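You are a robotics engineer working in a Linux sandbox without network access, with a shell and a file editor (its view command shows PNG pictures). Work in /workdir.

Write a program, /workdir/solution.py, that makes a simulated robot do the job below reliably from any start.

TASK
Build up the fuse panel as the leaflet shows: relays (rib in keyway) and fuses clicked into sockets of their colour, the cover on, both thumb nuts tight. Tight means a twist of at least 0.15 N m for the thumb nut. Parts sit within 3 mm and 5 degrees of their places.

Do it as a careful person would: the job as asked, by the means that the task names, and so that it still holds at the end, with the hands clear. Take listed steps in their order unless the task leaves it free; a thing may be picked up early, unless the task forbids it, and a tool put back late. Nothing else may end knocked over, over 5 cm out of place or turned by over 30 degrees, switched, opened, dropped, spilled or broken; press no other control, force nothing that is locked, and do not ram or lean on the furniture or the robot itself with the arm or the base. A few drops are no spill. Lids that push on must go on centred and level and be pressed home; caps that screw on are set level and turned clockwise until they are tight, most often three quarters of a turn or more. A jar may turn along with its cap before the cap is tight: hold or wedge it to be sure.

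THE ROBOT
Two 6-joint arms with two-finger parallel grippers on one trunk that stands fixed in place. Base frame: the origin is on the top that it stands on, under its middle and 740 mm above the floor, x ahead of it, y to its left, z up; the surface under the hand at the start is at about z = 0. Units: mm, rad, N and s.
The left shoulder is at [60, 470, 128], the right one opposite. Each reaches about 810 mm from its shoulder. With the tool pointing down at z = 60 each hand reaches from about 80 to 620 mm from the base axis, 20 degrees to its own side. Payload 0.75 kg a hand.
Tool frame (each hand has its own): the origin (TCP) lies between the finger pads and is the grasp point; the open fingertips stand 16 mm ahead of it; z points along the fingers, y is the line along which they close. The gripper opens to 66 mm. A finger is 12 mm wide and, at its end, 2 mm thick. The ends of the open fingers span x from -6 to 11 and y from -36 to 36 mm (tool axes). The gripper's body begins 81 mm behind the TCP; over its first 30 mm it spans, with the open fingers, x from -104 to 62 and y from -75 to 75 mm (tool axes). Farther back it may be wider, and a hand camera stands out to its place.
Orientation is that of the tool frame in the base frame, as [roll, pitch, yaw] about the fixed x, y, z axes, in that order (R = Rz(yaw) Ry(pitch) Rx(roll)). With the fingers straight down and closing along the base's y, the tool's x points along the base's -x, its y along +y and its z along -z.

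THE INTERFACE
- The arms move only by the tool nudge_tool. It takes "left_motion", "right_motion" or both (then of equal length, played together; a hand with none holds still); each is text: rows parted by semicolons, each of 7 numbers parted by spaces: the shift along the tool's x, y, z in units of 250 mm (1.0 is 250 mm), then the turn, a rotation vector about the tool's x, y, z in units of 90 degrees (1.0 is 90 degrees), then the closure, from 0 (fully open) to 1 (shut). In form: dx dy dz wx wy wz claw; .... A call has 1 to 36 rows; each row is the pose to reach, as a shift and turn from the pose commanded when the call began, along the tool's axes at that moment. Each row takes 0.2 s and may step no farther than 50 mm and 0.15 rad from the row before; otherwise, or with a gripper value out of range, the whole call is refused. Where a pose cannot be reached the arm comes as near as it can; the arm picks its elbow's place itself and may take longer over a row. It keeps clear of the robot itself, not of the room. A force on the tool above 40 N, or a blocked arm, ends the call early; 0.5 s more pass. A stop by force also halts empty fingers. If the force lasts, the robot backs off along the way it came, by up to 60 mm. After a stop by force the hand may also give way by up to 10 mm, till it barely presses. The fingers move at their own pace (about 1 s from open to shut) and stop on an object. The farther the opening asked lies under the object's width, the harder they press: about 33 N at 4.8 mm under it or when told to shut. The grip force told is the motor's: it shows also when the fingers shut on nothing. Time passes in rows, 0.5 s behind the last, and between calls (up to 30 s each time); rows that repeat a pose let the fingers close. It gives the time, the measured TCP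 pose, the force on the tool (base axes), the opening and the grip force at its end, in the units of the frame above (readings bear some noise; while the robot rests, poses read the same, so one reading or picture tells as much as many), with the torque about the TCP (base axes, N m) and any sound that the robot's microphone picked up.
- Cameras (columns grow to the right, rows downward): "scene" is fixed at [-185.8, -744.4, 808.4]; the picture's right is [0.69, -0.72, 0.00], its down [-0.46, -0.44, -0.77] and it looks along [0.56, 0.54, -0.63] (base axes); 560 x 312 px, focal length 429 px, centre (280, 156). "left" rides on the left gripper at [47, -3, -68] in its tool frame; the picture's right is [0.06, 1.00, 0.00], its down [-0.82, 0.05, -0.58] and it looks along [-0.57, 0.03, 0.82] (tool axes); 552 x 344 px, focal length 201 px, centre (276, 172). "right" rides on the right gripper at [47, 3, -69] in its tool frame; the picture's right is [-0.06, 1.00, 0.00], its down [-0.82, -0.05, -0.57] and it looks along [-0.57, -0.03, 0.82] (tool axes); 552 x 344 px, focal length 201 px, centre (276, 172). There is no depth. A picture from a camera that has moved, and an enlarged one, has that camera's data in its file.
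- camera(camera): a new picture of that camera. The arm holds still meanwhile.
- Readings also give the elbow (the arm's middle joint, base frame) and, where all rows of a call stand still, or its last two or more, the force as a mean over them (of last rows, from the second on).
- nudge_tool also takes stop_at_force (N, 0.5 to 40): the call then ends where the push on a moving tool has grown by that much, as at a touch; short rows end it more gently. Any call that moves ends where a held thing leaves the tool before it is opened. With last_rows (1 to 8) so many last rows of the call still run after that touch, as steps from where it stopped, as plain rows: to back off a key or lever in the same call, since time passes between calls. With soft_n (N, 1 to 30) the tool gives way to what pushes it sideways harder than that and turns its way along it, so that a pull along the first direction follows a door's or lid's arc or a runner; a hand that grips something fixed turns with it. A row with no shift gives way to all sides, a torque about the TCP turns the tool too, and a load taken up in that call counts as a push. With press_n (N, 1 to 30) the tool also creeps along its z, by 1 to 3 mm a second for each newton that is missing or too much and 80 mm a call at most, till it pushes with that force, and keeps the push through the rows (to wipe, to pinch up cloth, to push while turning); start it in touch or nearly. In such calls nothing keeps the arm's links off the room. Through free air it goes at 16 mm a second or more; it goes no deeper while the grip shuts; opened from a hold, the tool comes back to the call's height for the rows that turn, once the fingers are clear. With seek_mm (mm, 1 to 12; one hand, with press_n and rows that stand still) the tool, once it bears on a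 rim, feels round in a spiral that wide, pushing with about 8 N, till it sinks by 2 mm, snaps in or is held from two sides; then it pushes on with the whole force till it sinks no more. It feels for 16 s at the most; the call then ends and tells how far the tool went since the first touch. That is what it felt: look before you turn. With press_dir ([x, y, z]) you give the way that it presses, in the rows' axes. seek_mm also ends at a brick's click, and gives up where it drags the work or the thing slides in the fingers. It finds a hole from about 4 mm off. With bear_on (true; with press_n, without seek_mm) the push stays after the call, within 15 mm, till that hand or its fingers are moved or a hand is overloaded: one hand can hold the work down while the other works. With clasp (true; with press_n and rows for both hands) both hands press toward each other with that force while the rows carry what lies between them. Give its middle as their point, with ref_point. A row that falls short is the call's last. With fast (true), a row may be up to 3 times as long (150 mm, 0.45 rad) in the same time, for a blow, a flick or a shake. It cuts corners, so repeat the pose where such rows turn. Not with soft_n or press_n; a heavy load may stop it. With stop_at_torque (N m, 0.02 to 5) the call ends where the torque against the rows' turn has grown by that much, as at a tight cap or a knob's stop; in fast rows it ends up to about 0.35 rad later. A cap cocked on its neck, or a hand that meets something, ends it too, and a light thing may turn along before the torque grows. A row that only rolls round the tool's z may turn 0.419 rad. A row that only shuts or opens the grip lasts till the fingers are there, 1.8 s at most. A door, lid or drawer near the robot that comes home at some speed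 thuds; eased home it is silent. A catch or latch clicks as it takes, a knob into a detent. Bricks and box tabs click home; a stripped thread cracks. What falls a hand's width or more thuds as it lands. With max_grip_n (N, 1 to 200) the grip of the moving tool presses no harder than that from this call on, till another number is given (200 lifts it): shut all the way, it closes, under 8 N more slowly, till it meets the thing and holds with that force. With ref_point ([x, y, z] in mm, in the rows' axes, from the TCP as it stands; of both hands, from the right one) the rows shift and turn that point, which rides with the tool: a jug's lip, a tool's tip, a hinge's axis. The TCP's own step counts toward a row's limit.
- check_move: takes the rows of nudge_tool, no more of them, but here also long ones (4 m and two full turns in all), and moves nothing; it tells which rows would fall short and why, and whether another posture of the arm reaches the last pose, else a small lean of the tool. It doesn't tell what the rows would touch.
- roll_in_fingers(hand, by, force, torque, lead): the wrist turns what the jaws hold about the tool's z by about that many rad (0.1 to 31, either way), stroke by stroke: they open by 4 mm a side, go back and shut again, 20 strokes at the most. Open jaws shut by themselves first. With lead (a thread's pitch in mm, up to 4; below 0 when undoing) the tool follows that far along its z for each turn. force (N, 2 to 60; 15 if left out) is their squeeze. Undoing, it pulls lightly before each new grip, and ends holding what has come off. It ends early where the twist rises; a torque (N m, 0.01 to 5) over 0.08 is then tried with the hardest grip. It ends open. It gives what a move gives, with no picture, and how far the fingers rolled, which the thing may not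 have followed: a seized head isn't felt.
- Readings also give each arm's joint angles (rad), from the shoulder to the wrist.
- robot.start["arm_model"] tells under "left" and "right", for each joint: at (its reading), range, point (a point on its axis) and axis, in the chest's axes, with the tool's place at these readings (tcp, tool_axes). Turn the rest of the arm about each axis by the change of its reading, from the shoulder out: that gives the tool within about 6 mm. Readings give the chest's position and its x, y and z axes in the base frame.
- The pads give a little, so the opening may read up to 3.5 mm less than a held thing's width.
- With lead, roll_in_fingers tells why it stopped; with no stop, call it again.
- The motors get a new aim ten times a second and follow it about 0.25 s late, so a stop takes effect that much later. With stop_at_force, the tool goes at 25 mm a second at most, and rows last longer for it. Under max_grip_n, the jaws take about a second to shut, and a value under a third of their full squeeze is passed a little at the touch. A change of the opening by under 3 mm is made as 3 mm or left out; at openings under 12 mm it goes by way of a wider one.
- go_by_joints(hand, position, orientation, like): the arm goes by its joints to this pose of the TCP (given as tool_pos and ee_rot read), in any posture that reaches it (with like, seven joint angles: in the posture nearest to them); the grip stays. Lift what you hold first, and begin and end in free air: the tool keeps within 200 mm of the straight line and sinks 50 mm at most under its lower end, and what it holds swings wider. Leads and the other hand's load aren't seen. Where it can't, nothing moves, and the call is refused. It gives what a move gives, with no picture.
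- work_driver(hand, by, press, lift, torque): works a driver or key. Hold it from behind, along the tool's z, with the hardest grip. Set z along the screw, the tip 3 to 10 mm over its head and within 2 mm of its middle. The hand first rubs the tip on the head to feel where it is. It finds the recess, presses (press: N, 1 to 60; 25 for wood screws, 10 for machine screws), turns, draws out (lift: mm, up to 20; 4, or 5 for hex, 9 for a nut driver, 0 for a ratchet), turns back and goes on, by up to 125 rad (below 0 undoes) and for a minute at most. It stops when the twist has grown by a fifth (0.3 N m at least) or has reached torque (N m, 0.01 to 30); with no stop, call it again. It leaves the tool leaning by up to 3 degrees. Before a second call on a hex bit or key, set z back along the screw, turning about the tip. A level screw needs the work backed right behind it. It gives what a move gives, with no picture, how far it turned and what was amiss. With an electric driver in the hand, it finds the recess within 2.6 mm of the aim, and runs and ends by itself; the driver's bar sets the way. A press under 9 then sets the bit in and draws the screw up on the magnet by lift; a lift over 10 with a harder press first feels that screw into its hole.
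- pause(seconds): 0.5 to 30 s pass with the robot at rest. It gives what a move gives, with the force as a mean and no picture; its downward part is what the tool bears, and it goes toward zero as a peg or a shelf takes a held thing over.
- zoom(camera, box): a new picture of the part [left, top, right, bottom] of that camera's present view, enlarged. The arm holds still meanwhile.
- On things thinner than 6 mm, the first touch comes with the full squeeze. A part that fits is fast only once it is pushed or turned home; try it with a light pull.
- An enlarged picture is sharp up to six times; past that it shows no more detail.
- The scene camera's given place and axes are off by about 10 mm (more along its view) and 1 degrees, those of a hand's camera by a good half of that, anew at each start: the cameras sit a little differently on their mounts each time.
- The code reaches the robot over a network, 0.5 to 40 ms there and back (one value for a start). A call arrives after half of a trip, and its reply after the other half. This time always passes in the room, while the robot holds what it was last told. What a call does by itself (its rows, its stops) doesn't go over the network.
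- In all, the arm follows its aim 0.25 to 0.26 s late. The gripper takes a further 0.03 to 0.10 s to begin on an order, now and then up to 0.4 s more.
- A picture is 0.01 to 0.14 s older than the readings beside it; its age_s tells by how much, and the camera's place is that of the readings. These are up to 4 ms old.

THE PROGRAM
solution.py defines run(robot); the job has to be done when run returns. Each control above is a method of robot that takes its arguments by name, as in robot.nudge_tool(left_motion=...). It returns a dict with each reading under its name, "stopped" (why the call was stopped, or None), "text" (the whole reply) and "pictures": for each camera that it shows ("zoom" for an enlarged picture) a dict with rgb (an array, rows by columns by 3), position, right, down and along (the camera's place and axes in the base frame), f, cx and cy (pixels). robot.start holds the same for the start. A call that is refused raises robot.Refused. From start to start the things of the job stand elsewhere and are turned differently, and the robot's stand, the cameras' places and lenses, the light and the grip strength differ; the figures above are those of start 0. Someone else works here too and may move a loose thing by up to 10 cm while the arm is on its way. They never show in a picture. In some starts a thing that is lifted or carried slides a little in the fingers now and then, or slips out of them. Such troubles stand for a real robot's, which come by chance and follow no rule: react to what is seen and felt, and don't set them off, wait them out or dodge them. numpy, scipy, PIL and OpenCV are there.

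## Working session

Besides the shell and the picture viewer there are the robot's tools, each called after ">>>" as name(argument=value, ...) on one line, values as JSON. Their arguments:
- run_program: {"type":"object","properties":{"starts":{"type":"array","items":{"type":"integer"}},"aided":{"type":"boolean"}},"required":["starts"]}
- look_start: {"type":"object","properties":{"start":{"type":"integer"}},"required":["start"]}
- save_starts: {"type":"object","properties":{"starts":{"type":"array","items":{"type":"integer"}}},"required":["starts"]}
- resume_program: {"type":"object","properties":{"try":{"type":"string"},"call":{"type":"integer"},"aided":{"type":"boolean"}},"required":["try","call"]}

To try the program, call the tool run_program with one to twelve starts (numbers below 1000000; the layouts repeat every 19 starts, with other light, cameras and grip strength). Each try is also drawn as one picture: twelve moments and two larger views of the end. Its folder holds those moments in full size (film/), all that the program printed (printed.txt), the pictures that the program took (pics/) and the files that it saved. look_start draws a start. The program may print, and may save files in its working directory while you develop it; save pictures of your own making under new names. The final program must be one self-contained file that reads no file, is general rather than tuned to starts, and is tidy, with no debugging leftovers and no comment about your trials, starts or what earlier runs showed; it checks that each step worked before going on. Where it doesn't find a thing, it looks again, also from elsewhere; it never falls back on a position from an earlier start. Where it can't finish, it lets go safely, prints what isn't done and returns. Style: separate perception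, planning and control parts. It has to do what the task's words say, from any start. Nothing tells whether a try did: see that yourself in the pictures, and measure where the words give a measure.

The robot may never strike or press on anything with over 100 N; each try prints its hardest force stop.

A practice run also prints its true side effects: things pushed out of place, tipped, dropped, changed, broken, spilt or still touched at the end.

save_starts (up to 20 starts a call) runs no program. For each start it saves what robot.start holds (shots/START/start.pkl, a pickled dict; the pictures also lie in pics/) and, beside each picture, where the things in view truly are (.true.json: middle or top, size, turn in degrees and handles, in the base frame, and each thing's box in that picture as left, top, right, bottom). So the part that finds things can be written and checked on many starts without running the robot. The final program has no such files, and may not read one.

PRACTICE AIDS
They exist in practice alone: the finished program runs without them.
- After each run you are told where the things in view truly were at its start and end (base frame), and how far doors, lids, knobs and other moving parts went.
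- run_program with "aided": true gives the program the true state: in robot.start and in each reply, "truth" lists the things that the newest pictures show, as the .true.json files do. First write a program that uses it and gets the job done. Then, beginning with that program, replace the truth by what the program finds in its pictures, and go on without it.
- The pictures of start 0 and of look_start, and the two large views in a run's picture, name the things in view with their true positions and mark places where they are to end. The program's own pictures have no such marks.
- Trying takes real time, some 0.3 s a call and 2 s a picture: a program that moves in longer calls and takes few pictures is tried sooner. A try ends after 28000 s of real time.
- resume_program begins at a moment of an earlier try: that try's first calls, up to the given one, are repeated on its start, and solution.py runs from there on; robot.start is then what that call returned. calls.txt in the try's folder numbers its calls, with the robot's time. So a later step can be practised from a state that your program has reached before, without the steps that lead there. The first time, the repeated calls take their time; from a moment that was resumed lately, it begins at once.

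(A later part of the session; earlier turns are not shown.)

```bash
cd /workdir && ls && wc -l src/*.py && cat t45.py && cat solution.py
```

```text
__pycache__
around.py
build.py
cfg.py
conv.py
dev.py
devlog.py
dsheet.py
ed.py
ends.py
ends2.py
ev.py
exp1.py
exp2.py
exp3.py
exp4.py
exp5.py
exp6.py
explib.py
fp.py
fuzz.py
fuzz2.py
fz.sh
grid.py
h.py
hf.py
hooks.py
kin.py
lastpics.py
odd.py
old
pics
pv.py
rect.py
runs
sh.py
shots
solution.py
src
srch.py
start0
stress.py
strip.py
t1.py
t10.py
t11.py
t12.py
t13.py
t14.py
t15.py
t16.py
t17.py
t18.py
t19.py
t2.py
t20.py
t21.py
t22.py
t23.py
t24.py
t25.py
t26.py
t27.py
t28.py
t29.py
t3.py
t30.py
t31.py
t32.py
t33.py
t34.py
t35.py
t36.py
t37.py
t38.py
t39.py
t4.py
t40.py
t41.py
t42.py
t43.py
t44.py
t45.py
t46.py
t5.py
t6.py
t6b.py
t7.py
t8.py
t9.py
tmp
vis0.py
x1.py
x2.py
   123 src/1_geometry.py
   256 src/2_shapes.py
   373 src/3_control.py
   867 src/4_perception.py
   156 src/5_scene.py
   172 src/6_planning.py
   284 src/7_moves.py
   504 src/8_job.py
  2735 total
from h import *
def look_for(sc,views,point,colour,kind):
    hulls=[b.corners(4) for b in robot_boxes()+[WIRES.at(sc.panel)]]+[s.label_box(sc.panel).corners(1) for s in SOCKETS if s.colour==colour]
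    hulls+=[t.hulls(1)[0] for t in sc.fitted()+sc.things if t.colour==colour]+[t.hulls(6)[0] for t in sc.fixtures if t.kind is LEAFLET]
    views=[v.without(hulls) for v in views]
    ob=Obstacles(sc.boxes()); S=Search(views,colour,kind,lambda p:np.minimum(ob.distances(p,30),p[:,2]))
    return S,S.near(point)
for f in sorted(glob.glob('runs/051_start*/odd*.pkl'))[int(sys.argv[1])::2]:
    views,sc,point,(colour,kind,p),truth=unkeep(f); t=time.time()
    S,th=look_for(sc,views,point,colour,kind)
    if th is None: print(f[14:],colour,kind.name,'none',p.round()); continue
    d=np.ravel(S.shares(th.pose[None]))
    tc=min((np.array(t['centre']) for t in truth if colour in t['name'] or kind is NUT and 'nut' in t['name']),key=lambda c:norm(c-centre(th)),default=p)
    print(f[14:],colour,kind.name,d,th.place.round(),'up',th.pose[2,:3],'err',(centre(th)-tc).round(),f'{time.time()-t:.1f}s')
import sys; sys.path.insert(0,'/workdir')
from h import run
```

```bash
cd /workdir && cat src/4_*.py
```

```text
# ======================================================================================
# Perception
# ======================================================================================

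def camera_frame(picture):
    U, _, V = np.linalg.svd(np.column_stack([picture["right"], picture["down"], picture["along"]]))
    return frame(U @ V, picture["position"])


def chroma(rgb):
    return (rgb + 2) / (rgb.sum(-1, keepdims=True) + 6)


def table_gains(rgb):
    """Channel gains that give the green table top its reference hue."""
    rgb = rgb.astype(np.float32)
    shares = chroma(rgb)
    red, green, blue = np.moveaxis(shares, -1, 0)
    table = (green > red + 0.04) & (green > blue) & (red > 0.22) & (rgb.sum(-1) > 200)
    if table.sum() < 500:
        return np.ones(3, np.float32)
    return (TABLE_SHARES / np.median(shares[table], 0)).astype(np.float32)


def ramp(value, zero, one):
    return np.clip((value - zero) / (one - zero), 0, 1)


def tint(rgb):
    """Hue and saturation as the angle and the length of a complex number."""
    red, green, blue = np.moveaxis(chroma(rgb) - GREY_SHARES, -1, 0)
    return (red - green) * np.float32(0.707) + (red + green - 2 * blue) * np.complex64(0.408j)


def greyness(rgb):
    """1 for grey or white pixels, 0 for the table top and for coloured ones."""
    t = tint(rgb)
    return ramp(-t.real, 0.04, 0.018) * ramp(abs(t), 0.09, 0.05)


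def likeness(rgb, colour, vivid=1.0):
    """How well each pixel matches a colour, from 0 to 1; with vivid below 1, paler shades count too."""
    if colour == "table":
        t = tint(rgb)
        return ramp(-t.real, 0.026, 0.042) * ramp(abs(t), 0.17, 0.13) * ramp(rgb.max(-1), 35, 55)
    if colour == "white":
        return greyness(rgb) * ramp(rgb.min(-1), 70, 120)
    if colour == "dark":
        return np.maximum(greyness(rgb) * ramp(rgb.max(-1), 135, 100), ramp(rgb.max(-1), 55, 35))
    hue, least, tolerance = HUES[colour]
    t = tint(rgb) * np.complex64(np.exp(-1j * deg(hue)))
    return (ramp(t.real, 0.65 * least * vivid, 1.35 * least * vivid) * ramp(rgb.max(-1), 20, 40)
            * ramp(abs(np.angle(t, deg=True)), tolerance + 5, tolerance - 5))


def disc(diameter):
    return cv2.getStructuringElement(cv2.MORPH_ELLIPSE, (int(diameter) | 1,) * 2)


def patches(rgb, colour, scale):
    """The likeness to a colour, with the print on coloured parts filled in; scale is in pixels a mm."""
    plain = likeness(rgb, colour).astype(np.float32)
    return cv2.morphologyEx(plain, cv2.MORPH_CLOSE, disc(6 * scale)) if colour in HUES else plain


def contrast(rgb, colour):
    """An image whose value falls outward across the outline of a thing of that colour."""
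    return -np.log(rgb.max(-1) + 10) if colour == "dark" else likeness(rgb, colour)


def sample(image, uv):
    uv = uv.astype(np.float32)
    return cv2.remap(image, uv[..., 0], uv[..., 1], cv2.INTER_LINEAR, borderMode=cv2.BORDER_REPLICATE)


class View:
    """A picture, balanced on the table's colour and brightness, and the pinhole camera that took it."""

    def __init__(self, picture, pose, gains):
        self.rgb = picture["rgb"].astype(np.float32) * gains
        coarse = self.rgb[::6, ::6]
        table = likeness(coarse, "table") > 0.8
        if table.mean() > 0.05:
            self.rgb *= np.clip(160 / np.median(coarse[table][:, 1]), 0.6, 1.8)
        self.f = picture["f"]
        self.centre = np.array([picture["cx"], picture["cy"]]) - 0.5
        self.size = np.array(self.rgb.shape[1::-1])
        self.pose = pose
        self.clear = np.ones(self.rgb.shape[:2], np.float32)

    @property
    def eye(self):
        return self.pose[:3, 3]

    def depth(self, points):
        return (points - self.eye) @ self.pose[:3, 2]

    def pixels(self, points):
        local = apply(inv(self.pose), points)
        return self.centre + self.f * local[..., :2] / np.maximum(local[..., 2:], 1e-3)

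    def holds(self, uv, border=0):
        return ((uv >= border) & (uv <= self.size - 1 - border)).all(-1)

    def rays(self, uv):
        slope = (np.asarray(uv, float) - self.centre) / self.f
        return np.concatenate([slope, np.ones_like(slope[..., :1])], -1) @ self.pose[:3, :3].T

    def on_level(self, uv, height):
        rays = self.rays(uv)
        return self.eye + rays * (height - self.eye[2]) / np.minimum(rays[..., 2:], -1e-3)

    def paint(self, image, corners, value):
        """Fill the silhouette of a convex solid."""
        corners = corners[self.depth(corners) > 5]
        if len(corners) > 2:
            hull = cv2.convexHull(np.round(np.clip(self.pixels(corners), -1e4, 1e4) * 16).astype(np.int32))
            cv2.fillConvexPoly(image, hull, value, cv2.LINE_8, 4)

    def hide(self, corners):
        """Leave out of account what a convex solid covers."""
        self.paint(self.clear, corners, 0)

    def without(self, hulls):
        """A copy in which the given convex solids are hidden too."""
        view = copy.copy(self)
        view.clear = self.clear.copy()
        for corners in hulls:
            view.hide(corners)
        return view

    def hide_fingers(self):
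        sections = finger_sections(self.width)
        for side, (a, b) in itertools.product((-1, 1), zip(sections, sections[1:])):
            self.hide(apply(self.tool, np.vstack([a, b]) * [1, side, 1]))

    def spotlight(self, point, radius, cell):
        """The surroundings of a point as a camera turned toward it would see them, at cell mm a pixel."""
        spot = copy.copy(self)
        toward = (point - self.eye) / norm(point - self.eye)
        across = np.cross(self.pose[:3, 1], toward)
        across /= norm(across)
        spot.pose = frame(np.column_stack([across, np.cross(toward, across), toward]), self.eye)
        half, spot.cell = int(radius / cell), cell
        spot.f, spot.centre, spot.size = norm(point - self.eye) / cell, np.array([half, half]), np.full(2, 2 * half + 1)
        uv = self.pixels(self.eye + spot.rays(np.stack(np.meshgrid(*map(np.arange, spot.size)), -1)))
        shrink = min(int(self.f / spot.f) | 1, 9)
        spot.rgb = sample(cv2.blur(self.rgb, (shrink, shrink)), uv)
        spot.clear = sample(self.clear, uv) * self.holds(uv)
        return spot

    def shows(self, point, radius=22):
        """The share of a point's surroundings that is in the picture and not hidden."""
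        return self.spotlight(point, radius, 3.0).clear.mean() if self.depth(point) > 30 else 0.0

    def box_around(self, points, margin):
        """The part of the picture, of the picture's own shape, that holds the points."""
        uv = np.atleast_2d(self.pixels(points))
        pad = margin * self.f / max(np.mean(self.depth(points)), 20)
        low, high = np.clip(uv.min(0) - pad, 0, self.size), np.clip(uv.max(0) + pad, 0, self.size)
        span = self.size * np.clip(((high - low) / self.size).max(), 1 / 6, 1)
        corner = np.clip((low + high - span) / 2, 0, self.size - span)
        return [float(v) for v in (*corner, *(corner + span))]


# ---- fitting an outline to the edges in pictures

def find_steps(image, uv, outward, reach):
    """Along each outward normal: the offset and the height of the nearest strong fall in the image."""
    span = int(np.ceil(reach.max())) + 3
    t = np.arange(-span, span + 1.0)
    along = outward[:, None, ::-1] * [1, -1]
    line = uv[:, None] + t[None, :, None] * outward[:, None]
    profile = sum(sample(image, line + side * along) for side in (-1.2, 0, 1.2)) / 3
    fall = (profile[:, :-4] + 2 * profile[:, 1:-3] - 2 * profile[:, 3:-1] - profile[:, 4:]) / 3
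    t = t[2:-2]
    peak = np.zeros(fall.shape, bool)
    peak[:, 1:-1] = (fall[:, 1:-1] >= fall[:, :-2]) & (fall[:, 1:-1] > fall[:, 2:])
    merit = fall * peak * np.exp(-0.5 * (t / reach[:, None]) ** 2) * (abs(t) <= reach[:, None])
    best, rows = np.clip(merit.argmax(1), 1, len(t) - 2), np.arange(len(uv))
    a, b, c = fall[rows, best - 1], fall[rows, best], fall[rows, best + 1]
    offset = t[best] + np.clip(0.5 * (a - c) / np.minimum(a - 2 * b + c, -1e-6), -0.5, 0.5)
    return offset, np.where(merit[rows, best] > 0, b, 0)


def edge_planes(view, image, pose, outline, reach, least):
    """Matches outline points to edges. Gives the points, their planes through the eye, and how many were tried."""
    points, tangents, outward = outline
    placed = apply(pose, points)
    uv = view.pixels(placed)
    along = view.pixels(apply(pose, points + 0.1 * tangents)) - uv
    normal = along[:, ::-1] * [1, -1] / (norm(along)[:, None] + 1e-9)
    out = view.pixels(apply(pose, points + 0.1 * outward)) - uv
    normal *= np.where((out * normal).sum(1) < 0, -1, 1)[:, None]
    seen = view.holds(uv, 3) & (view.depth(placed) > 20) & (sample(view.clear, uv[None])[0] > 0.9)
    if not seen.any():
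        return np.zeros((0, 3)), np.zeros((0, 4)), 0
    points, uv, normal = points[seen], uv[seen], normal[seen]
    offset, height = find_steps(image, uv, normal, np.clip(reach * view.f / view.depth(placed[seen]), 2, 60))
    edge = uv + offset[:, None] * normal
    planes = np.c_[normal, -((edge - view.centre) * normal).sum(1) / view.f] @ view.pose[:3, :3].T
    planes /= norm(planes)[:, None]
    found = height > least
    return points[found], np.c_[planes, -planes @ view.eye][found], int(seen.sum())


class Fit:
    """The pose near `guess` at which an outline lies on the edges of one or more pictures.

    layers are pairs of a view and an image whose value falls outward across the outline;
    outline(view, pose) gives points, tangents and outward directions in the thing's frame;
    prior is the information that holds the pose at the guess.
    """

    def __init__(self, layers, outline, guess, reaches, prior, least):
        pose = guess.copy()
        for reach in reaches:
            found = [edge_planes(view, image, pose, outline(view, pose), reach, least) for view, image in layers]
            points, planes = np.vstack([f[0] for f in found]), np.vstack([f[1] for f in found])
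            for round_ in range(4):
                miss = (apply(pose, points) * planes[:, :3]).sum(1) + planes[:, 3]
                local = planes[:, :3] @ pose[:3, :3]
                J = np.c_[local, np.cross(points, local)]
                scale = max(0.15, reach / 2 / (1 + round_))
                weight = 1 / (1 + (miss / scale) ** 2) ** 2 / max(scale, 0.3) ** 2
                self.information = (J * weight[:, None]).T @ J
                pull = J.T @ (weight * miss) + prior @ untwist(inv(guess) @ pose)
                pose = pose @ twist(-np.linalg.solve(self.information + prior, pull))
        self.pose = pose
        self.matched = int((abs(miss) < max(0.4, 0.6 * reaches[-1])).sum())
        self.share = self.matched / max(sum(f[2] for f in found), 1)


# ---- things of a known shape

def silhouette(corners, step=1.5):
    """The outline function of a convex solid."""
    def outline(view, pose):
        ring = corners[cv2.convexHull(view.pixels(apply(pose, corners)).astype(np.float32), returnPoints=False)[:, 0]]
        rows = []
        for a, b in zip(ring, np.roll(ring, 1, 0)):
            count = int(norm(b - a) / step)
            rows += [(a + (b - a) * (k + 0.5) / count, b - a) for k in range(count)]
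        points, tangents = (np.array(column) for column in zip(*rows))
        return points, tangents / norm(tangents)[:, None], (points - corners.mean(0)) / 10
    return outline


def evidence(spot, colour):
    """Per pixel of a spotlight: how like the body's colour, metal and something dark it is, and whether it counts."""
    body = patches(spot.rgb, colour, 1 / spot.cell)
    grey = greyness(spot.rgb) * (1 - body * (colour in HUES))
    maps = [body, grey, likeness(spot.rgb, "dark"), np.ones_like(spot.clear)]
    return (np.stack(maps, -1) * spot.clear[..., None]).astype(np.float32)


# Rows: elsewhere, body, metal, dark trimming, around the metal, around the body, faces that mirror the table.
TEMPLATE_WEIGHTS = np.float32([[0, 0, 0, 0], [1, 0, 0, -0.45], [0, 0.7, 0, -0.3], [0, 0, 1.5, -0.6],
                               [-0.3, -0.25, 0, 0], [-0.7, 0, 0, 0], [0.4, 0, 0, -0.1]])


def template(view, kind, pose, rim):
    """Per pixel, what the evidence counts if the thing is at that pose."""
    label = np.zeros(view.size[::-1], np.uint8)
    eye = apply(inv(pose), view.eye)
    front = [(eye - box.pose[:3, 3]) @ outward > -abs(box.half @ outward) for box, _, outward in kind.trimmings]
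    grazed = [side for side in (X, -X, Y, -Y, Z, -Z) if 0 < eye @ side - abs(side) @ kind.size / 2 < 0.4 * norm(eye)]
    for layer in (False, None, True):
        if layer is None:
            view.paint(label, apply(pose, kind.body), 1)
            for side in grazed:
                view.paint(label, apply(pose, kind.body[kind.body @ side > abs(side) @ kind.size / 2 - 0.1]), 6)
        for (box, look, _), in_front in zip(kind.trimmings, front):
            if layer is not None and in_front == layer:
                view.paint(label, apply(pose, box.corners()), 2 if look == "metal" else 3)
    brush = np.ones((2 * rim + 1,) * 2, np.uint8)
    for inside, around in (([2], 4), ([1, 6], 5)):
        label[(cv2.dilate(np.uint8(np.isin(label, inside)), brush) > 0) & (label == 0)] = around
    return TEMPLATE_WEIGHTS[label]


def level_prior(pose, height, tilt):
    """Information that holds a thing at its height and level, each within the given spread."""
    up = pose[2, :3]
    prior = np.eye(6) * 1e-3
    prior[:3, :3] += np.outer(up, up) / height ** 2
    prior[3:, 3:] += (np.eye(3) - np.outer(up, up)) / tilt ** 2
    return prior


def fit_thing(views, thing, prior, reaches=(3, 1.5, 0.8)):
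    layers = [(view, cv2.GaussianBlur(contrast(view.rgb, thing.colour), (0, 0), 0.8)) for view in views]
    return Fit(layers, silhouette(thing.kind.body), thing.pose, reaches, prior, 0.2)


def agreement(view, thing, cell=0.5):
    """The area (mm2) that speaks for the thing at its pose, and its share of the most there could be."""
    spot = view.spotlight(thing.place, thing.kind.radius + 5, cell)
    weights = template(spot, thing.kind, thing.pose, int(2.5 / cell))
    seen = (weights * evidence(spot, thing.colour)).sum()
    return seen * cell ** 2, seen / max(np.maximum(weights.sum(-1), 0).sum(), 1)


class Matcher:
    """Slides the templates of a kind of thing over the surroundings of a point."""

    def __init__(self, view, point, colour, kind, leeway):
        self.kind = kind
        self.wide, self.narrow = (view.spotlight(point, kind.radius + 5 + extra, 1.0) for extra in (leeway, 0))
        self.maps = evidence(self.wide, colour)

    def match(self, pose):
        """For the thing at a pose on the line of sight: the best score, and the pose shifted there on its level."""
        scores = cv2.matchTemplate(self.maps, template(self.narrow, self.kind, pose, 3), cv2.TM_CCORR)
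        _, score, _, corner = cv2.minMaxLoc(scores)
        return score, frame(pose[:3, :3], self.wide.on_level(self.narrow.centre + corner, pose[2, 3]))
< truncated lines 319-597 >
...long = points @ turns + origins, tangents @ turns
            slopes = at[..., :2] / at[..., 2:]
            du, dv = np.moveaxis(along[..., :2] - slopes * along[..., 2:], -1, 0)
            length = np.hypot(du, dv) + 1e-3
            facing = np.logical_or(*(eyes @ normal.T > (points * normal).sum(1) for normal in normals))
            weight = length * (facing & self.in_sight(points, eyes, thinning))
            cosine, sine, clear = np.moveaxis(sample(self.edges[k], slopes * view.f + view.centre), -1, 0)
            fits = (cosine * (dv * dv - du * du) - sine * 2 * du * dv) / length ** 2
            sums[0] += [(weight * one).sum(1) for one in (fits - 0.2 * clear * ~of_body, clear * of_body, of_body)]
            for total, (spots, outward, images) in zip(sums[1:], self.faces):
                spots, outward = spots[::thinning], outward[::thinning]
                at = spots @ turns + origins
                weight = np.maximum(eyes @ outward.T - (spots * outward).sum(1), 0) / norm(eyes)[:, None]
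                weight *= self.in_sight(spots, eyes, thinning)
                fits, clear = np.moveaxis(sample(images[k], at[..., :2] / at[..., 2:] * view.f + view.centre), -1, 0)
                total += [(weight * one).sum(1) for one in (fits, clear, 1)]
        counted = np.maximum(sums[:, 1], 0.6 * sums[:, 2] + 1e-6)
        return sums[0, 0] / counted[0], sums[1, 0] / counted[1], (sums[2, 0] - sums[2, 1] / 2) / counted[1]

    def merit(self, poses, thinning):
        edges, body, mark = self.shares(poses, thinning)
        lowest = poses[:, 2, 3] + (poses[:, 2, :3] @ self.kind.visible.T).min(1)
        sunk = np.maximum(self.kind.size.min() / 2 - self.height(poses[:, :3, 3]), -np.minimum(lowest, 0))
        return edges + 0.8 * (np.minimum(body, 0.75) + mark) - 0.02 * sunk

    def select(self, families, keep, thinning):
        """The best pose of each of the best families."""
        poses = families.reshape(-1, 4, 4)
        merits = np.concatenate([self.merit(part, thinning) for part in np.array_split(poses, len(poses) // 4000 + 1)])
        merits = merits.reshape(families.shape[:2])
        best = np.argsort(-merits.max(1))[:keep]
        return families[best, merits.argmax(1)[best]]

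    def improve(self, poses, stages):
        for blur, rounds, keep, shift, turn, thinning in stages:
            self.blur(blur, poses[0, :3, 3])
            for _ in range(rounds):
                families = np.repeat(poses[:, None], 16, 1)
                others = families[:, 1:]
                others[..., :3, 3] += self.chance.normal(0, shift, (len(poses), 15, 3))
                turns = Rotation.from_rotvec(self.chance.normal(0, deg(turn), (len(poses) * 15, 3))).as_matrix()
                others[..., :3, :3] = turns.reshape(-1, 15, 3, 3) @ others[..., :3, :3]
                poses = self.select(families, keep, thinning)
        return poses

    def near(self, point):
        """The thing, if it lies within a hand's width of the vertical through a point; else None."""
        places = self.chance.uniform([-75, -75, 2], [75, 75, 95], (1000, 100, 3)) + [*point[:2], 0]
        coloured, clear = sum(sample(image, view.pixels(places)) for view, image in zip(self.views, self.faces[0][2])).T
        places = places[((coloured > 0.65 * clear) & (clear > len(self.views) / 2)).T]
        if len(places):
            places = places[np.digitize(self.height(places), [self.kind.size.min() / 2 - 6, 24]) == 1]
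        if len(places) < 10:
            return None
        poses = np.tile(np.eye(4), (np.clip(len(places) * 25, 5000, 120000), 1, 1))
        poses[:, :3, 3] = self.chance.choice(places, len(poses))
        poses[:, :3, :3] = Rotation.random(len(poses), self.chance).as_matrix()
        self.blur(2, point)
        poses = self.improve(self.select(poses[:, None], 1500, 4), self.ROUGH)
        pose = self.improve((poses[:, None] @ self.QUARTER_TURNS).reshape(-1, 4, 4), self.FINE)[0]
        edges, body, _ = np.ravel(self.shares(pose[None]))
        if self.kind is NUT:
            pose = pose @ frame(rot(Z, np.arctan2(-pose[2, 0], pose[2, 1])))  # its x is made level
        enough = edges > (0.5 if self.kind is NUT else 0.38) and body > 0.55
        return Thing(self.kind, self.colour, pose, edges) if enough else None


# ---- big things, found by where they cover the table

class Chart:
    """What the views tell of each cell of the table top: whether one saw it bare, and how white it looked."""

    CELL, LOW, HIGH = 3.0, np.array([-60, -800]), np.array([840, 720])

    def __init__(self, views):
        axes = [np.arange(low, high, self.CELL) for low, high in zip(self.LOW, self.HIGH)]
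        grid = np.stack(np.meshgrid(*axes, [0], indexing="ij"), -1)[:, :, 0]
        self.bare, self.white, count = (np.zeros(grid.shape[:2], np.float32) for _ in range(3))
        for view in views:
            uv = view.pixels(grid)
            seen = np.float32(sample(view.clear, uv) * view.holds(uv) * (view.depth(grid) > 30))
            rgb = cv2.blur(view.rgb, (3, 3))
            bare = cv2.morphologyEx(likeness(rgb, "table"), cv2.MORPH_OPEN, np.ones((7, 7)))
            self.bare = np.maximum(self.bare, seen * sample(bare, uv))
            self.white += seen * sample(likeness(rgb, "white"), uv)
            count += seen
        self.white /= np.maximum(count, 1)
        self.seen = count > 0.5

    def cells(self, points):
        """Points as columns and rows for OpenCV."""
        return np.round((points[:, 1::-1] - self.LOW[::-1]) / self.CELL).astype(np.int32)

    def points(self, cells):
        return np.reshape(cells, (-1, 2))[:, ::-1] * self.CELL + self.LOW

    def table(self):
        """The outline of the table top."""
        bare = cv2.morphologyEx(np.uint8(self.bare > 0.6), cv2.MORPH_OPEN, np.ones((5, 5)))
        _, labels, stats, _ = cv2.connectedComponentsWithStats(bare)
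        large = stats[:, cv2.CC_STAT_AREA] > 0.2 * stats[1:, cv2.CC_STAT_AREA].max()
        return np.float32(self.points(cv2.convexHull(cv2.findNonZero(np.uint8(large[labels] * bare)))))

    def search(self, kind, turns):
        """The white thing whose footprint best covers the table, with bare table around it."""
        half, best = int(kind.radius / self.CELL) + 8, (-np.inf, None)
        maps = np.dstack([self.white - self.bare, self.bare])
        maps = cv2.copyMakeBorder(maps, half, half, half, half, cv2.BORDER_CONSTANT)
        offsets = np.stack(np.mgrid[-half:half + 1, -half:half + 1], -1) * self.CELL
        for turn in turns:
            beyond = (abs(offsets @ rot(Z, turn)[:2, :2]) - kind.size[:2] / 2).max(-1)
            inside, around = (beyond < 0) & (beyond > -24), (beyond > 0) & (beyond < 15)
            weights = np.float32(np.dstack([inside / inside.sum(), around / around.sum()]))
            _, score, _, cell = cv2.minMaxLoc(cv2.matchTemplate(maps, weights, cv2.TM_CCORR))
            if score > best[0]:
                best = score, frame(rot(Z, turn), [*self.points(cell)[0], kind.rests[0][1]])
        return Thing(kind, "white", best[1], best[0])

    def explain(self, corners):
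        """Strike out the cells under a convex solid."""
        for layer in (self.white, self.seen.view(np.uint8)):
            cv2.fillConvexPoly(layer, cv2.convexHull(self.cells(corners)), 0)

    def clutter(self, table):
        """Tall boxes over the patches of the table that are covered by something unknown."""
        covered = cv2.fillConvexPoly(np.zeros(self.seen.shape, np.uint8), self.cells(table), 1)
        covered = cv2.morphologyEx(covered * self.seen * (self.bare < 0.3), cv2.MORPH_OPEN, np.ones((11, 11)))
        blots = [self.points(c) for c in cv2.findContours(covered, cv2.RETR_EXTERNAL, cv2.CHAIN_APPROX_SIMPLE)[0]]
        return [Box((*patch.min(0) - 10, 0), (*patch.max(0) + 10, 260)) for patch in blots]


def fit_footprint(views, thing):
    """The pose at which a big thing's outline parts it from the bare table."""
    skin = np.vstack([box.skin(30) for box in thing.boxes()])
    near = [view for view in views if (view.holds(view.pixels(skin)) & (view.depth(skin) > 30)).any()]
    layers = [(view, cv2.GaussianBlur(1 - likeness(view.rgb, "table"), (0, 0), 1.0)) for view in near]
    if not layers:
        return thing.pose
    prior = level_prior(thing.pose, 0.01, 1e-4) + np.diag([0.3, 0.3, 0, 0, 0, 3e4])
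    return Fit(layers, silhouette(thing.kind.body, 6), thing.pose, (8, 5, 3), prior, 0.3).pose


# ---- the panel

def label_outline():
    rows = []
    for socket in SOCKETS:
        a, b = socket.label_half
        for side in (-1, 1):
            rows += [(socket.label + [side * a, u * b, 0], Y, side * X) for u in np.linspace(-0.85, 0.85, 8)]
            rows += [(socket.label + [u * a, side * b, 0], X, side * Y) for u in np.linspace(-0.6, 0.6, 4)]
    return tuple(np.array(column) for column in zip(*rows))


LABEL_OUTLINE = label_outline()


def search_panel(view, guess, span, turns):
    """A rough pose of the panel, from the pattern of its coloured labels within span of the guess."""
    cell = 2.0
    half = np.array([160, 160]) + span
    grid = np.stack(np.meshgrid(*[np.arange(-h, h + 1, cell) for h in half], [0], indexing="ij"), -1)[:, :, 0]
    uv = view.pixels(apply(guess, grid))
    flat = sample(view.rgb, uv) * view.holds(uv)[..., None]
    maps = {}
    for colour in {socket.colour for socket in SOCKETS}:
        patch = cv2.blur(likeness(flat, colour), (13, 4))
        maps[colour] = patch - np.maximum(np.roll(patch, 6, 0), np.roll(patch, -6, 0))
    labels, n = np.array([socket.label for socket in SOCKETS]), int(span / cell)
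    best, cells = -np.inf, None
    for turn, scale in itertools.product(turns, (0.85, 0.92, 1.0, 1.08, 1.16)):
        index = np.round((scale * (labels @ rot(Z, turn).T)[:, :2] + half) / cell).astype(int)
        score = sum(maps[s.colour][i - n:i + n + 1, j - n:j + n + 1] for (i, j), s in zip(index, SOCKETS))
        if score.max() > best:
            best, cells = score.max(), index + np.unravel_index(score.argmax(), score.shape) - n
    model, seen = [], []
    for (i, j), socket in zip(cells, SOCKETS):
        window = np.s_[max(i - 4, 0):i + 5, max(j - 6, 0):j + 7]
        patch = maps[socket.colour][window]
        if patch.max() > 0.2:
            weight = np.clip(patch - 0.7 * patch.max(), 0, None)[..., None]
            model.append(socket.label)
            seen.append(view.pixels(apply(guess, (weight * grid[window]).sum((0, 1)) / weight.sum())))
    if len(model) < 6:
        return None
    model, seen = np.array(model), np.array(seen)
    size = view.depth(guess[:3, 3]) / view.f

    def miss(v):
        off = (view.pixels(apply(guess @ twist(v), model)) - seen) * size
        return np.r_[off.ravel(), v * [0.005, 0.005, 0.1, 15, 15, 3]]

    start = np.r_[(cells * cell - half - labels[:, :2]).mean(0), 0, 0, 0, 0]
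    return guess @ twist(least_squares(miss, start, loss="soft_l1").x)


def fit_labels(views, guess, reaches, prior=np.eye(6) * 1e-4):
    layers = [(view, np.minimum(2 * view.rgb.max(2) - view.rgb.min(2), 255)) for view in views]
    return Fit(layers, lambda view, pose: LABEL_OUTLINE, guess, reaches, prior, 25)


def fingertip_outline(width):
    """The edges of both fingertips that stand out in the hand camera's picture."""
    upper, lower = np.array([8.16, width / 2 + 0.2, 16.0]), np.array([-2.0, width / 2 + 0.3, 16.07])
    outer, inner = np.array([0.207, 0.421, -1]), np.array([-0.419, 0.133, -1])
    rows = [(upper + 1.75 * Y + back * outer, outer, X) for back in range(2, 19, 2)]
    rows += [(lower + back * inner, inner, -Y) for back in range(2, 19, 2)]
    rows += [(upper + share * (lower - upper), X, -Y) for share in np.linspace(0.2, 0.8, 6)]
    return tuple(np.vstack([column, np.array(column) * [1, -1, 1]]) for column in zip(*rows))


def fit_fingertips(view):
    """Where the tool's frame shows in a view of the open fingers."""
    outline, image = fingertip_outline(view.width), -np.sqrt(view.rgb.mean(2))
    prior = np.diag([0.003] * 3 + [1e4] * 3)
    shifts = [(0, 0, 0), (-6, 0, 8), (6, 0, -8), (-10, 0, 15), (0, 7, 0), (0, -7, 0), (6, 0, 4), (-6, 0, -4)]
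    fits = [Fit([(view, image)], lambda view, pose: outline, view.tool @ frame(p=shift), (6, 4, 2, 1, 0.6), prior, 1.0)
            for shift in shifts]
    return max(fits, key=lambda fit: fit.matched)


class Calibration:
    """Solves for both arms' joint offsets and camera mounts, and the panel's place.

    It is fed with fits of the panel's labels and of the fingertips.
    """

    SPREAD = np.r_[[0.04] * 6, [7.0] * 3, [0.012] * 3]
    NOISE = np.diag(np.r_[[0.3] * 3, [0.0015] * 3] ** 2)

    def __init__(self, arms):
        self.arms, self.records = list(arms), []
        self.place, self.has_panel = np.zeros(3), False

    @property
    def panel(self):
        return frame(rot(Z, self.place[2]), [self.place[0], self.place[1], PANEL_HEIGHT])

    def add(self, arm, view, fit, of_panel=True):
        if of_panel and not self.has_panel:
            self.place = np.r_[fit.pose[:2, 3], np.arctan2(fit.pose[1, 0], fit.pose[0, 0])]
            self.has_panel = True
        spread = 8 * np.linalg.inv(fit.information + np.eye(6) * 1e-4) + self.NOISE
        self.records.append((arm, view.read, inv(view.pose) @ fit.pose, np.linalg.inv(spread), of_panel))
        for patience in (3000, 300, 30, 12):
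            self.improve(patience)

    def improve(self, patience):
        """One Gauss-Newton step; records that miss by much more than patience (chi square) count little."""
        state = np.r_[self.place, *[np.r_[arm.offsets, arm.mount_error] for arm in self.arms]]
        prior = np.r_[0, 0, 0, np.tile(self.SPREAD ** -2, len(self.arms))]
        normal, pull = np.diag(prior + 1e-9), prior * state
        for arm, read, seen, information, of_panel in self.records:
            points, axes, tool = arm.chain.links(read + arm.offsets)
            camera = tool @ arm.mount @ twist(arm.mount_error)
            target = self.panel if of_panel else tool
            miss = untwist(inv(camera @ seen) @ target)
            own, R, origin = camera[:3, :3].T, target[:3, :3], target[:3, 3]
            J = np.zeros((len(state), 6))
            first = 3 + 12 * self.arms.index(arm)
            if of_panel:
                J[0, :3], J[1, :3], J[2, 3:] = X, Y, Z
                J[first:first + 6] = -np.c_[np.cross(axes, origin - points), axes]
            J[first + 6:first + 12] = -np.vstack([np.c_[own, 0 * own], np.c_[np.cross(own, origin - camera[:3, 3]), own]])
            J = np.c_[J[:, :3] @ R, J[:, 3:] @ R]
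            weight = information / (1 + miss @ information @ miss / patience)
            normal, pull = normal + J @ weight @ J.T, pull + J @ weight @ miss
        state -= np.linalg.solve(normal, pull)
        self.place = state[:3]
        for k, arm in enumerate(self.arms):
            arm.offsets, arm.mount_error = state[3 + 12 * k:9 + 12 * k], state[9 + 12 * k:15 + 12 * k]
```

```bash
cd /workdir && sed -n 318,600p src/4_perception.py
```

```text
        return score, frame(pose[:3, :3], self.wide.on_level(self.narrow.centre + corner, pose[2, 3]))


def settle_on_edges(view, thing):
    """Refine the pose of a thing that rests on a level; returns the area that speaks for it."""
    spot = view.spotlight(thing.place, thing.kind.radius + 12, 0.33)
    thing.pose = fit_thing([spot], thing, level_prior(thing.pose, 0.15, 0.01), (4, 2, 1)).pose
    area, thing.score = agreement(view, thing)
    return area


def relay_print():
    """The two lines printed on a relay's top, at two pixels a mm. The rib lies below them."""
    lines = []
    for words in ("12 V", "40 A"):
        ink = cv2.putText(np.zeros((200, 500), np.uint8), words, (30, 150), cv2.FONT_HERSHEY_SIMPLEX, 4, 255, 18)
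        x, y, width, height = cv2.boundingRect(ink)
        lines.append(np.pad(cv2.resize(ink[y:y + height, x:x + width], (32, 12), interpolation=cv2.INTER_AREA), 2))
    return cv2.GaussianBlur(np.float32(np.vstack(lines)), (0, 0), 1.0)


RELAY_PRINT = relay_print()


def read_print(view, thing):
    """Turn a relay about its z as its print tells. Returns how well that shows, or None if its top is not in plain view."""
    top = apply(thing.pose, thing.kind.size / 2 * Z)
    facing = (view.eye - top) @ thing.pose[:3, 2] / norm(view.eye - top)
    if thing.kind is not RELAY or facing < 0.08 or view.shows(top, 10) < 0.9:
        return None
    spot, steps = view.spotlight(top, 18, min(0.5, 1.5 * facing)), np.arange(-11.5, 12, 0.5)
    face = np.stack(np.meshgrid(steps, steps, [0], indexing="ij"), -1)[:, :, 0]
    ink = sample(spot.rgb[..., 1], spot.pixels(top + face @ thing.pose[:3, :3].T)) * (-1 if thing.colour == "white" else 1)
    ink = cv2.GaussianBlur(ink, (0, 0), 0.8) - cv2.GaussianBlur(ink, (0, 0), 8)
    matches = [cv2.matchTemplate(ink, np.rot90(RELAY_PRINT, k).copy(), cv2.TM_CCOEFF_NORMED).max() for k in range(4)]
    if max(matches) > 0.68:
        thing.pose = thing.pose @ frame(rot(Z, np.argmax(matches) * np.pi / 2))
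    return max(matches) if facing > 0.45 else None


def rests_along(view, point, kind, supports):
    """The ways a thing can rest on the line of sight to a point, on the table or on one of the supports."""
    uv = view.pixels(point)
    for R, height, odds in kind.rests:
        middle = view.on_level(uv, height)
        if all(support.beside(middle) > -5 for support in supports):
            yield R, middle, odds
        for support in supports:
            sunk = kind.size[2] / 2 if R is UP else height
            middle = view.on_level(uv, support.corners()[:, 2].max() + sunk)
            if support.beside(middle) < (12 if R is UP else 3):
                yield R, middle, 0.95 if R is UP else min(odds, 0.92)


def locate(view, point, colour, kinds, supports=()):
    """The thing of that colour and of one of the kinds that best explains the view near a point, or None."""
    found = []
    for kind in kinds:
        matcher = Matcher(view, point, colour, kind, 16)
        for R, middle, odds in rests_along(view, point, kind, supports):
            yaws = np.arange(0, kind.period if abs(R[2, 2]) > 0.9 else 2 * np.pi, deg(15))
            best = sorted((matcher.match(frame(rot(Z, yaw) @ R, middle)) for yaw in yaws), key=lambda one: -one[0])
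            found += [(score * odds, odds, Thing(kind, colour, pose)) for score, pose in best[:3 if odds == 1 else 1]]
    rated = []
    for rank, (_, odds, thing) in enumerate(sorted(found, key=lambda one: -one[0])):
        if rank < 5 or thing.pose[2, 2] > 0.9:
            area = settle_on_edges(view, thing)
            rated.append((area * odds * (1 + 0.35 * ramp(read_print(view, thing) or 0, 0.45, 0.7)), thing))
    return max(rated, key=lambda one: one[0], default=(0, None))[1]


def find_again(view, thing):
    """The thing as a close view shows it, near where it was and turned much the same; or None.

    Glare lowers the score, but a thing that has gone scores below zero. A part that shows well
    also tells its height by its size, and a relay tells by its print where its rib is.
    """
    again = Thing(thing.kind, thing.colour, Matcher(view, thing.place, thing.colour, thing.kind, 14).match(thing.pose)[1])
    settle_on_edges(view, again)
    distance, angle = gap(again.pose, thing.pose)
    if again.score < 0 or distance > (13 if again.score > 0.5 else 5) or angle > deg(15 if again.score > 0.5 else 5):
        return None
    if again.score > 0.65 and thing.kind in (FUSE, RELAY):
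        spot = view.spotlight(again.place, thing.kind.radius + 12, 0.2)
        fit = fit_thing([spot], again, level_prior(again.pose, 10, 0.003), (1.5, 1, 0.6))
        if fit.share > 0.7 and gap(fit.pose, again.pose)[0] < 10:
            again.pose = between(again.pose, fit.pose, 0.8)
    legible = read_print(view, again)
    return again if legible is None or legible > 0.6 else None


def blobs(view, colour, height, table):
    """Patches of a colour that could be things on the table: how good the view of each is, and its point."""
    scale = view.f / (view.eye[2] - height)
    mask = np.uint8(patches(view.rgb, colour, scale) * view.clear > 0.5)
    mask = cv2.morphologyEx(mask, cv2.MORPH_OPEN, disc(scale * (10 if colour == "white" else 6)))
    _, _, stats, centres = cv2.connectedComponentsWithStats(mask)
    for area, uv in zip(stats[1:, cv2.CC_STAT_AREA], centres[1:]):
        point = view.on_level(uv, height)
        area *= (view.depth(point) / view.f) ** 2 * view.depth(point) / norm(point - view.eye)
        if 110 < area < 4000 and cv2.pointPolygonTest(table, point[:2], True) > 12:
            steep = (view.eye[2] - height) / norm(point - view.eye)
            yield steep + view.shows(point, 30) + min(area, 500) / 2000, point


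def find_things(views, colour, kinds, table, supports=()):
    """All things of a colour and of the given kinds that the views show within the table's outline."""
    found, misses = [], []
    height = kinds[0].rests[0][1] + 4
    candidates = [(quality, point, view) for view in views for quality, point in blobs(view, colour, height, table)]
    for _, point, view in sorted(candidates, key=lambda one: -one[0]):
        for _ in range(3):
            rest = view.without([corners for thing in found for corners in thing.hulls(3)])
            spot = rest.spotlight(point, 32, 1.0)
            left = (likeness(spot.rgb, colour) * spot.clear).sum()
            known = any(norm(thing.place - point) < 25 for thing in found)
            if left < (330 if known else 100) or sum(norm(miss - point) < 15 for miss in misses) > 1:
                break
            thing = locate(rest, point, colour, kinds, supports)
            if thing is None or thing.score < 0.45 or any(norm(thing.place - other.place) < 18 for other in found):
                misses.append(point)
                break
            found.append(thing)
    return found


# ---- a thing in the fingers

def creases(solids, step):
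    """Points along the edges of convex solids: place, direction, and the normals of the two faces."""
    rows = []
    for corners in solids:
        hull = ConvexHull(corners)
        for one, others in enumerate(hull.neighbors):
            for other in others[others > one]:
                normals = hull.equations[[one, other], :3]
                a, b = corners[np.intersect1d(hull.simplices[one], hull.simplices[other])]
                count = round(norm(b - a) / step) * (normals[0] @ normals[1] < 0.9)
                rows += [(a + (b - a) * (k + 0.5) / count, (b - a) / norm(b - a), *normals) for k in range(count)]
    return [np.array(column, np.float32) for column in zip(*rows)]


def behind_box(half, points, toward):
    """Whether the lines of sight from points pass through a box around the origin."""
    ends = np.array([(side * half - points) / (toward + 1e-6) for side in (-1, 1)])
    enters, leaves = ends.min(0).max(-1), ends.max(0).min(-1)
    return (enters <= leaves) & (leaves >= 0.02)


def lasting_edges(views):
    """Thin edges that all the views have in common, upright ones and level ones; strong ones count 1."""
    maps = []
    for upright in (1, 0):
        smooth = [cv2.GaussianBlur(np.log(view.rgb + 12), (0, 0), 2.5 - 1.3 * upright, sigmaY=1.2 + 0.6 * upright)
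                  for view in views]
        slope = np.min([norm(cv2.Sobel(image, -1, upright, 1 - upright)) / 8 for image in smooth], 0)
        crest = slope >= cv2.dilate(slope, np.ones((3 - 2 * upright, 1 + 2 * upright)))
        maps.append(crest * slope ** 2 / (slope ** 2 + 0.013 ** 2))
    return maps


class HandFit:
    """The pose in the tool's frame at which a held thing shows, and the share of its edges that fit there.

    The views are of the same part of the picture, with the hand in different places, so the
    background drops out. The thing may have slid along the pads and swung about the closing line.
    """

    # Blur (mm), candidates kept, then steps and their numbers: swing (degrees), across, sideways, along the sight.
    SEARCH = ((0.5, 6, (4, 0.7, 0.8, 3), (8, 14, 2, 1)), (0.3, 3, (1.5, 0.3, 0.3, 1), (2, 2, 2, 2)),
              (0.18, 1, (0.6, 0.12, 0.15, 0.4), (2, 2, 1, 2)))

    def __init__(self, views, load):
        self.load, self.lens = load, copy.copy(views[-1])
        self.creases = creases([load.kind.body] + (BLADES[FUSE] if load.kind is FUSE else []), 2)
        self.lens.pose = inv(self.lens.tool) @ self.lens.pose
        sight = (load.place - self.lens.eye) * [1, 0, 1]
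        self.axes = np.array([np.cross(Y, sight) / norm(sight), Y, sight / norm(sight)])
        edges, scale = lasting_edges(views), self.lens.f / self.lens.depth(load.place)
        coloured = cv2.blur(np.mean([likeness(view.rgb, load.colour, 0.5) for view in views], 0), (5, 5))
        self.coloured = 0.4 + 0.6 * ramp(cv2.dilate(coloured, np.ones((int(2 * scale) | 1,) * 2)), 0.1, 0.6)
        best = [(0.0, 0.0, 0.0, np.zeros(3))]
        for blur, keep, steps, counts in self.SEARCH:
            self.edges = [np.minimum(cv2.GaussianBlur(one, (0, 0), blur * scale) * 2.5 * blur * scale, 1) for one in edges]
            swings, *lines = [np.arange(-n, n + 1) * step for step, n in zip(steps, counts)]
            grid = np.stack(np.meshgrid(*lines), -1).reshape(-1, 3)
            found = [self.best_shift(swing + by, shift + grid) for _, _, swing, shift in best for by in deg(swings)]
            best = sorted(found, key=lambda one: -one[0])[:keep]
        _, self.share, swing, shift = best[0]
        self.pose = frame(rot(Y, swing) @ load.pose[:3, :3], load.place + shift @ self.axes)

    def best_shift(self, swing, shifts):
        """The best of the shifts for the thing swung by an angle: merit, share, swing and shift."""
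        points, tangents, *normals = self.creases
        R, places = rot(Y, swing) @ self.load.pose[:3, :3], self.load.place + shifts @ self.axes
        toward = ((self.lens.eye - places) @ R)[:, None].astype(np.float32) - points
        half = self.load.kind.size / 2 - 0.3
        seen = np.logical_or(*((toward * normal).sum(-1) > 0 for normal in normals)) & ~behind_box(half, points, toward)
        weight = seen * norm(np.cross(toward, tangents)) / norm(toward)
        uv = self.lens.pixels(places[:, None] + points @ R.T)
        found = np.where(abs(tangents @ R[1]) > 0.7, sample(self.edges[1], uv), sample(self.edges[0], uv))
        found *= np.where((abs(points) < half + 0.4).all(1), sample(self.coloured, uv), 0.7)
        odd = np.minimum(norm(shifts / [3, 0.8, 1.5]) ** 2 + (swing / deg(4)) ** 2, 9 + norm(shifts / [6, 0.8, 3]) ** 2)
        merit = ((found - 0.35) * weight).sum(1) - odd / 2
        k = merit.argmax()
        return merit[k], found[k] @ weight[k] / weight[k].sum(), swing, shifts[k]


# ---- a thing that may lie anyhow, in views from all round

def face_points(corners, count, chance):
    """Points spread over the faces of a convex solid, and their normals."""
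    hull = ConvexHull(corners)
    triangles = corners[hull.simplices]
    areas = norm(np.cross(triangles[:, 1] - triangles[:, 0], triangles[:, 2] - triangles[:, 0]))
    chosen = chance.permutation(np.searchsorted(np.cumsum(areas) / areas.sum(), (np.arange(count) + 0.5) / count))
    points = np.einsum("nk,nkj->nj", chance.dirichlet([2, 2, 2], count), triangles[chosen])
    return np.float32(points), np.float32(hull.equations[chosen, :3])


def directed_edges(view):
    """Thin edges as the cosine and the sine of twice their normal's angle; strong ones have length 1."""
    smooth = cv2.GaussianBlur(np.log(view.rgb + 12), (0, 0), 1.0)
    slope = ((cv2.Sobel(smooth, -1, 1, 0) + 1j * cv2.Sobel(smooth, -1, 0, 1)) ** 2).mean(-1) / 64
    strength = abs(slope)
    around = np.where(slope.real > 0, cv2.dilate(strength, np.ones((1, 3))), cv2.dilate(strength, np.ones((3, 1))))
    slope *= (strength >= around) * view.clear / (strength + 0.012 ** 2)
    return np.float32(np.dstack([slope.real, slope.imag]))


class Search:
    """A random search for the pose at which a thing best explains the edges and the colours in several views.

    height(points) tells how far points are from the nearest surface that the thing could lie on.
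    """

    # Blur (mm), rounds, poses kept, their jitter (mm and degrees), and the thinning of the thing's points.
    ROUGH = ((2, 2, 500, 2.5, 7, 4), (1.5, 2, 100, 1.5, 5, 2), (1.2, 2, 12, 1, 3, 2))
    FINE = ((1.2, 2, 80, 1, 3, 1), (1, 3, 20, 0.7, 2, 1), (0.8, 4, 4, 0.35, 1, 1))
    QUARTER_TURNS = np.array([frame(R) for R in Rotation.create_group("O").as_matrix()])

    def __init__(self, views, colour, kind, height):
        self.views, self.colour, self.kind, self.height = views, colour, kind, height
        self.chance = np.random.default_rng(0)
        marks = [MARKS[kind]] if kind in MARKS else []
        body = kind.body if kind is NUT else bevelled(kind.size - 0.6, 0)
        columns = creases([body] + BLADES[kind] + [corners for corners, _ in marks], 3)
        order = self.chance.permutation(len(columns[0]))
        self.creases, self.sharp = [column[order] for column in columns], [directed_edges(view) for view in views]
        self.faces = [(*face_points(kind.body, 60, self.chance), [patches(view.rgb, colour, 2) for view in views])]
        self.faces += [(*face_points(corners, 16, self.chance), [likeness(view.rgb, look) for view in views])
                       for corners, look in marks]
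        self.clear = [np.pad(view.clear[1:-1, 1:-1], 1) for view in views]
        for _, _, images in self.faces:
            images[:] = [np.float32(np.dstack([image * clear, clear])) for image, clear in zip(images, self.clear)]

    def blur(self, by, point):
        self.edges = []
        for view, sharp, clear in zip(self.views, self.sharp, self.clear):
            spread = by * view.f / view.depth(point)
            edges = cv2.GaussianBlur(sharp, (0, 0), spread) * 2.5 * spread
            self.edges.append(np.float32(np.dstack([edges * (clear / np.maximum(norm(edges), 1))[..., None], clear])))

    def in_sight(self, points, eyes, thinning):
        """Which points the body leaves in sight; a thinned search does not tell."""
        half = np.float32(self.kind.size / 2 - 0.8)
        return thinning > 1 or ~(behind_box(half, points, eyes[:, None] - points) & (abs(points) > half + 0.6).any(-1))

    def shares(self, poses, thinning=1):
        """For each pose: the share of the body's edges that show, with what blades and mark add to it or take off;
        the share of the body's colour that shows; and what the mark's colour adds.
        """
        points, tangents, *normals = (column[::thinning] for column in self.creases)
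        of_body = (abs(points) < self.kind.size / 2 + 0.1).all(1)
        sums = np.zeros((3, 3, len(poses)))  # for edges, body and mark: what fits, what is not hidden, and all
        for k, view in enumerate(self.views):
            placed = np.float32(inv(view.pose) @ poses)
            turns, origins = placed[:, :3, :3].transpose(0, 2, 1), placed[:, None, :3, 3]
            eyes = -(origins @ placed[:, :3, :3])[:, 0]
            at, along = points @ turns + origins, tangents @ turns
            slopes = at[..., :2] / at[..., 2:]
            du, dv = np.moveaxis(along[..., :2] - slopes * along[..., 2:], -1, 0)
            length = np.hypot(du, dv) + 1e-3
```

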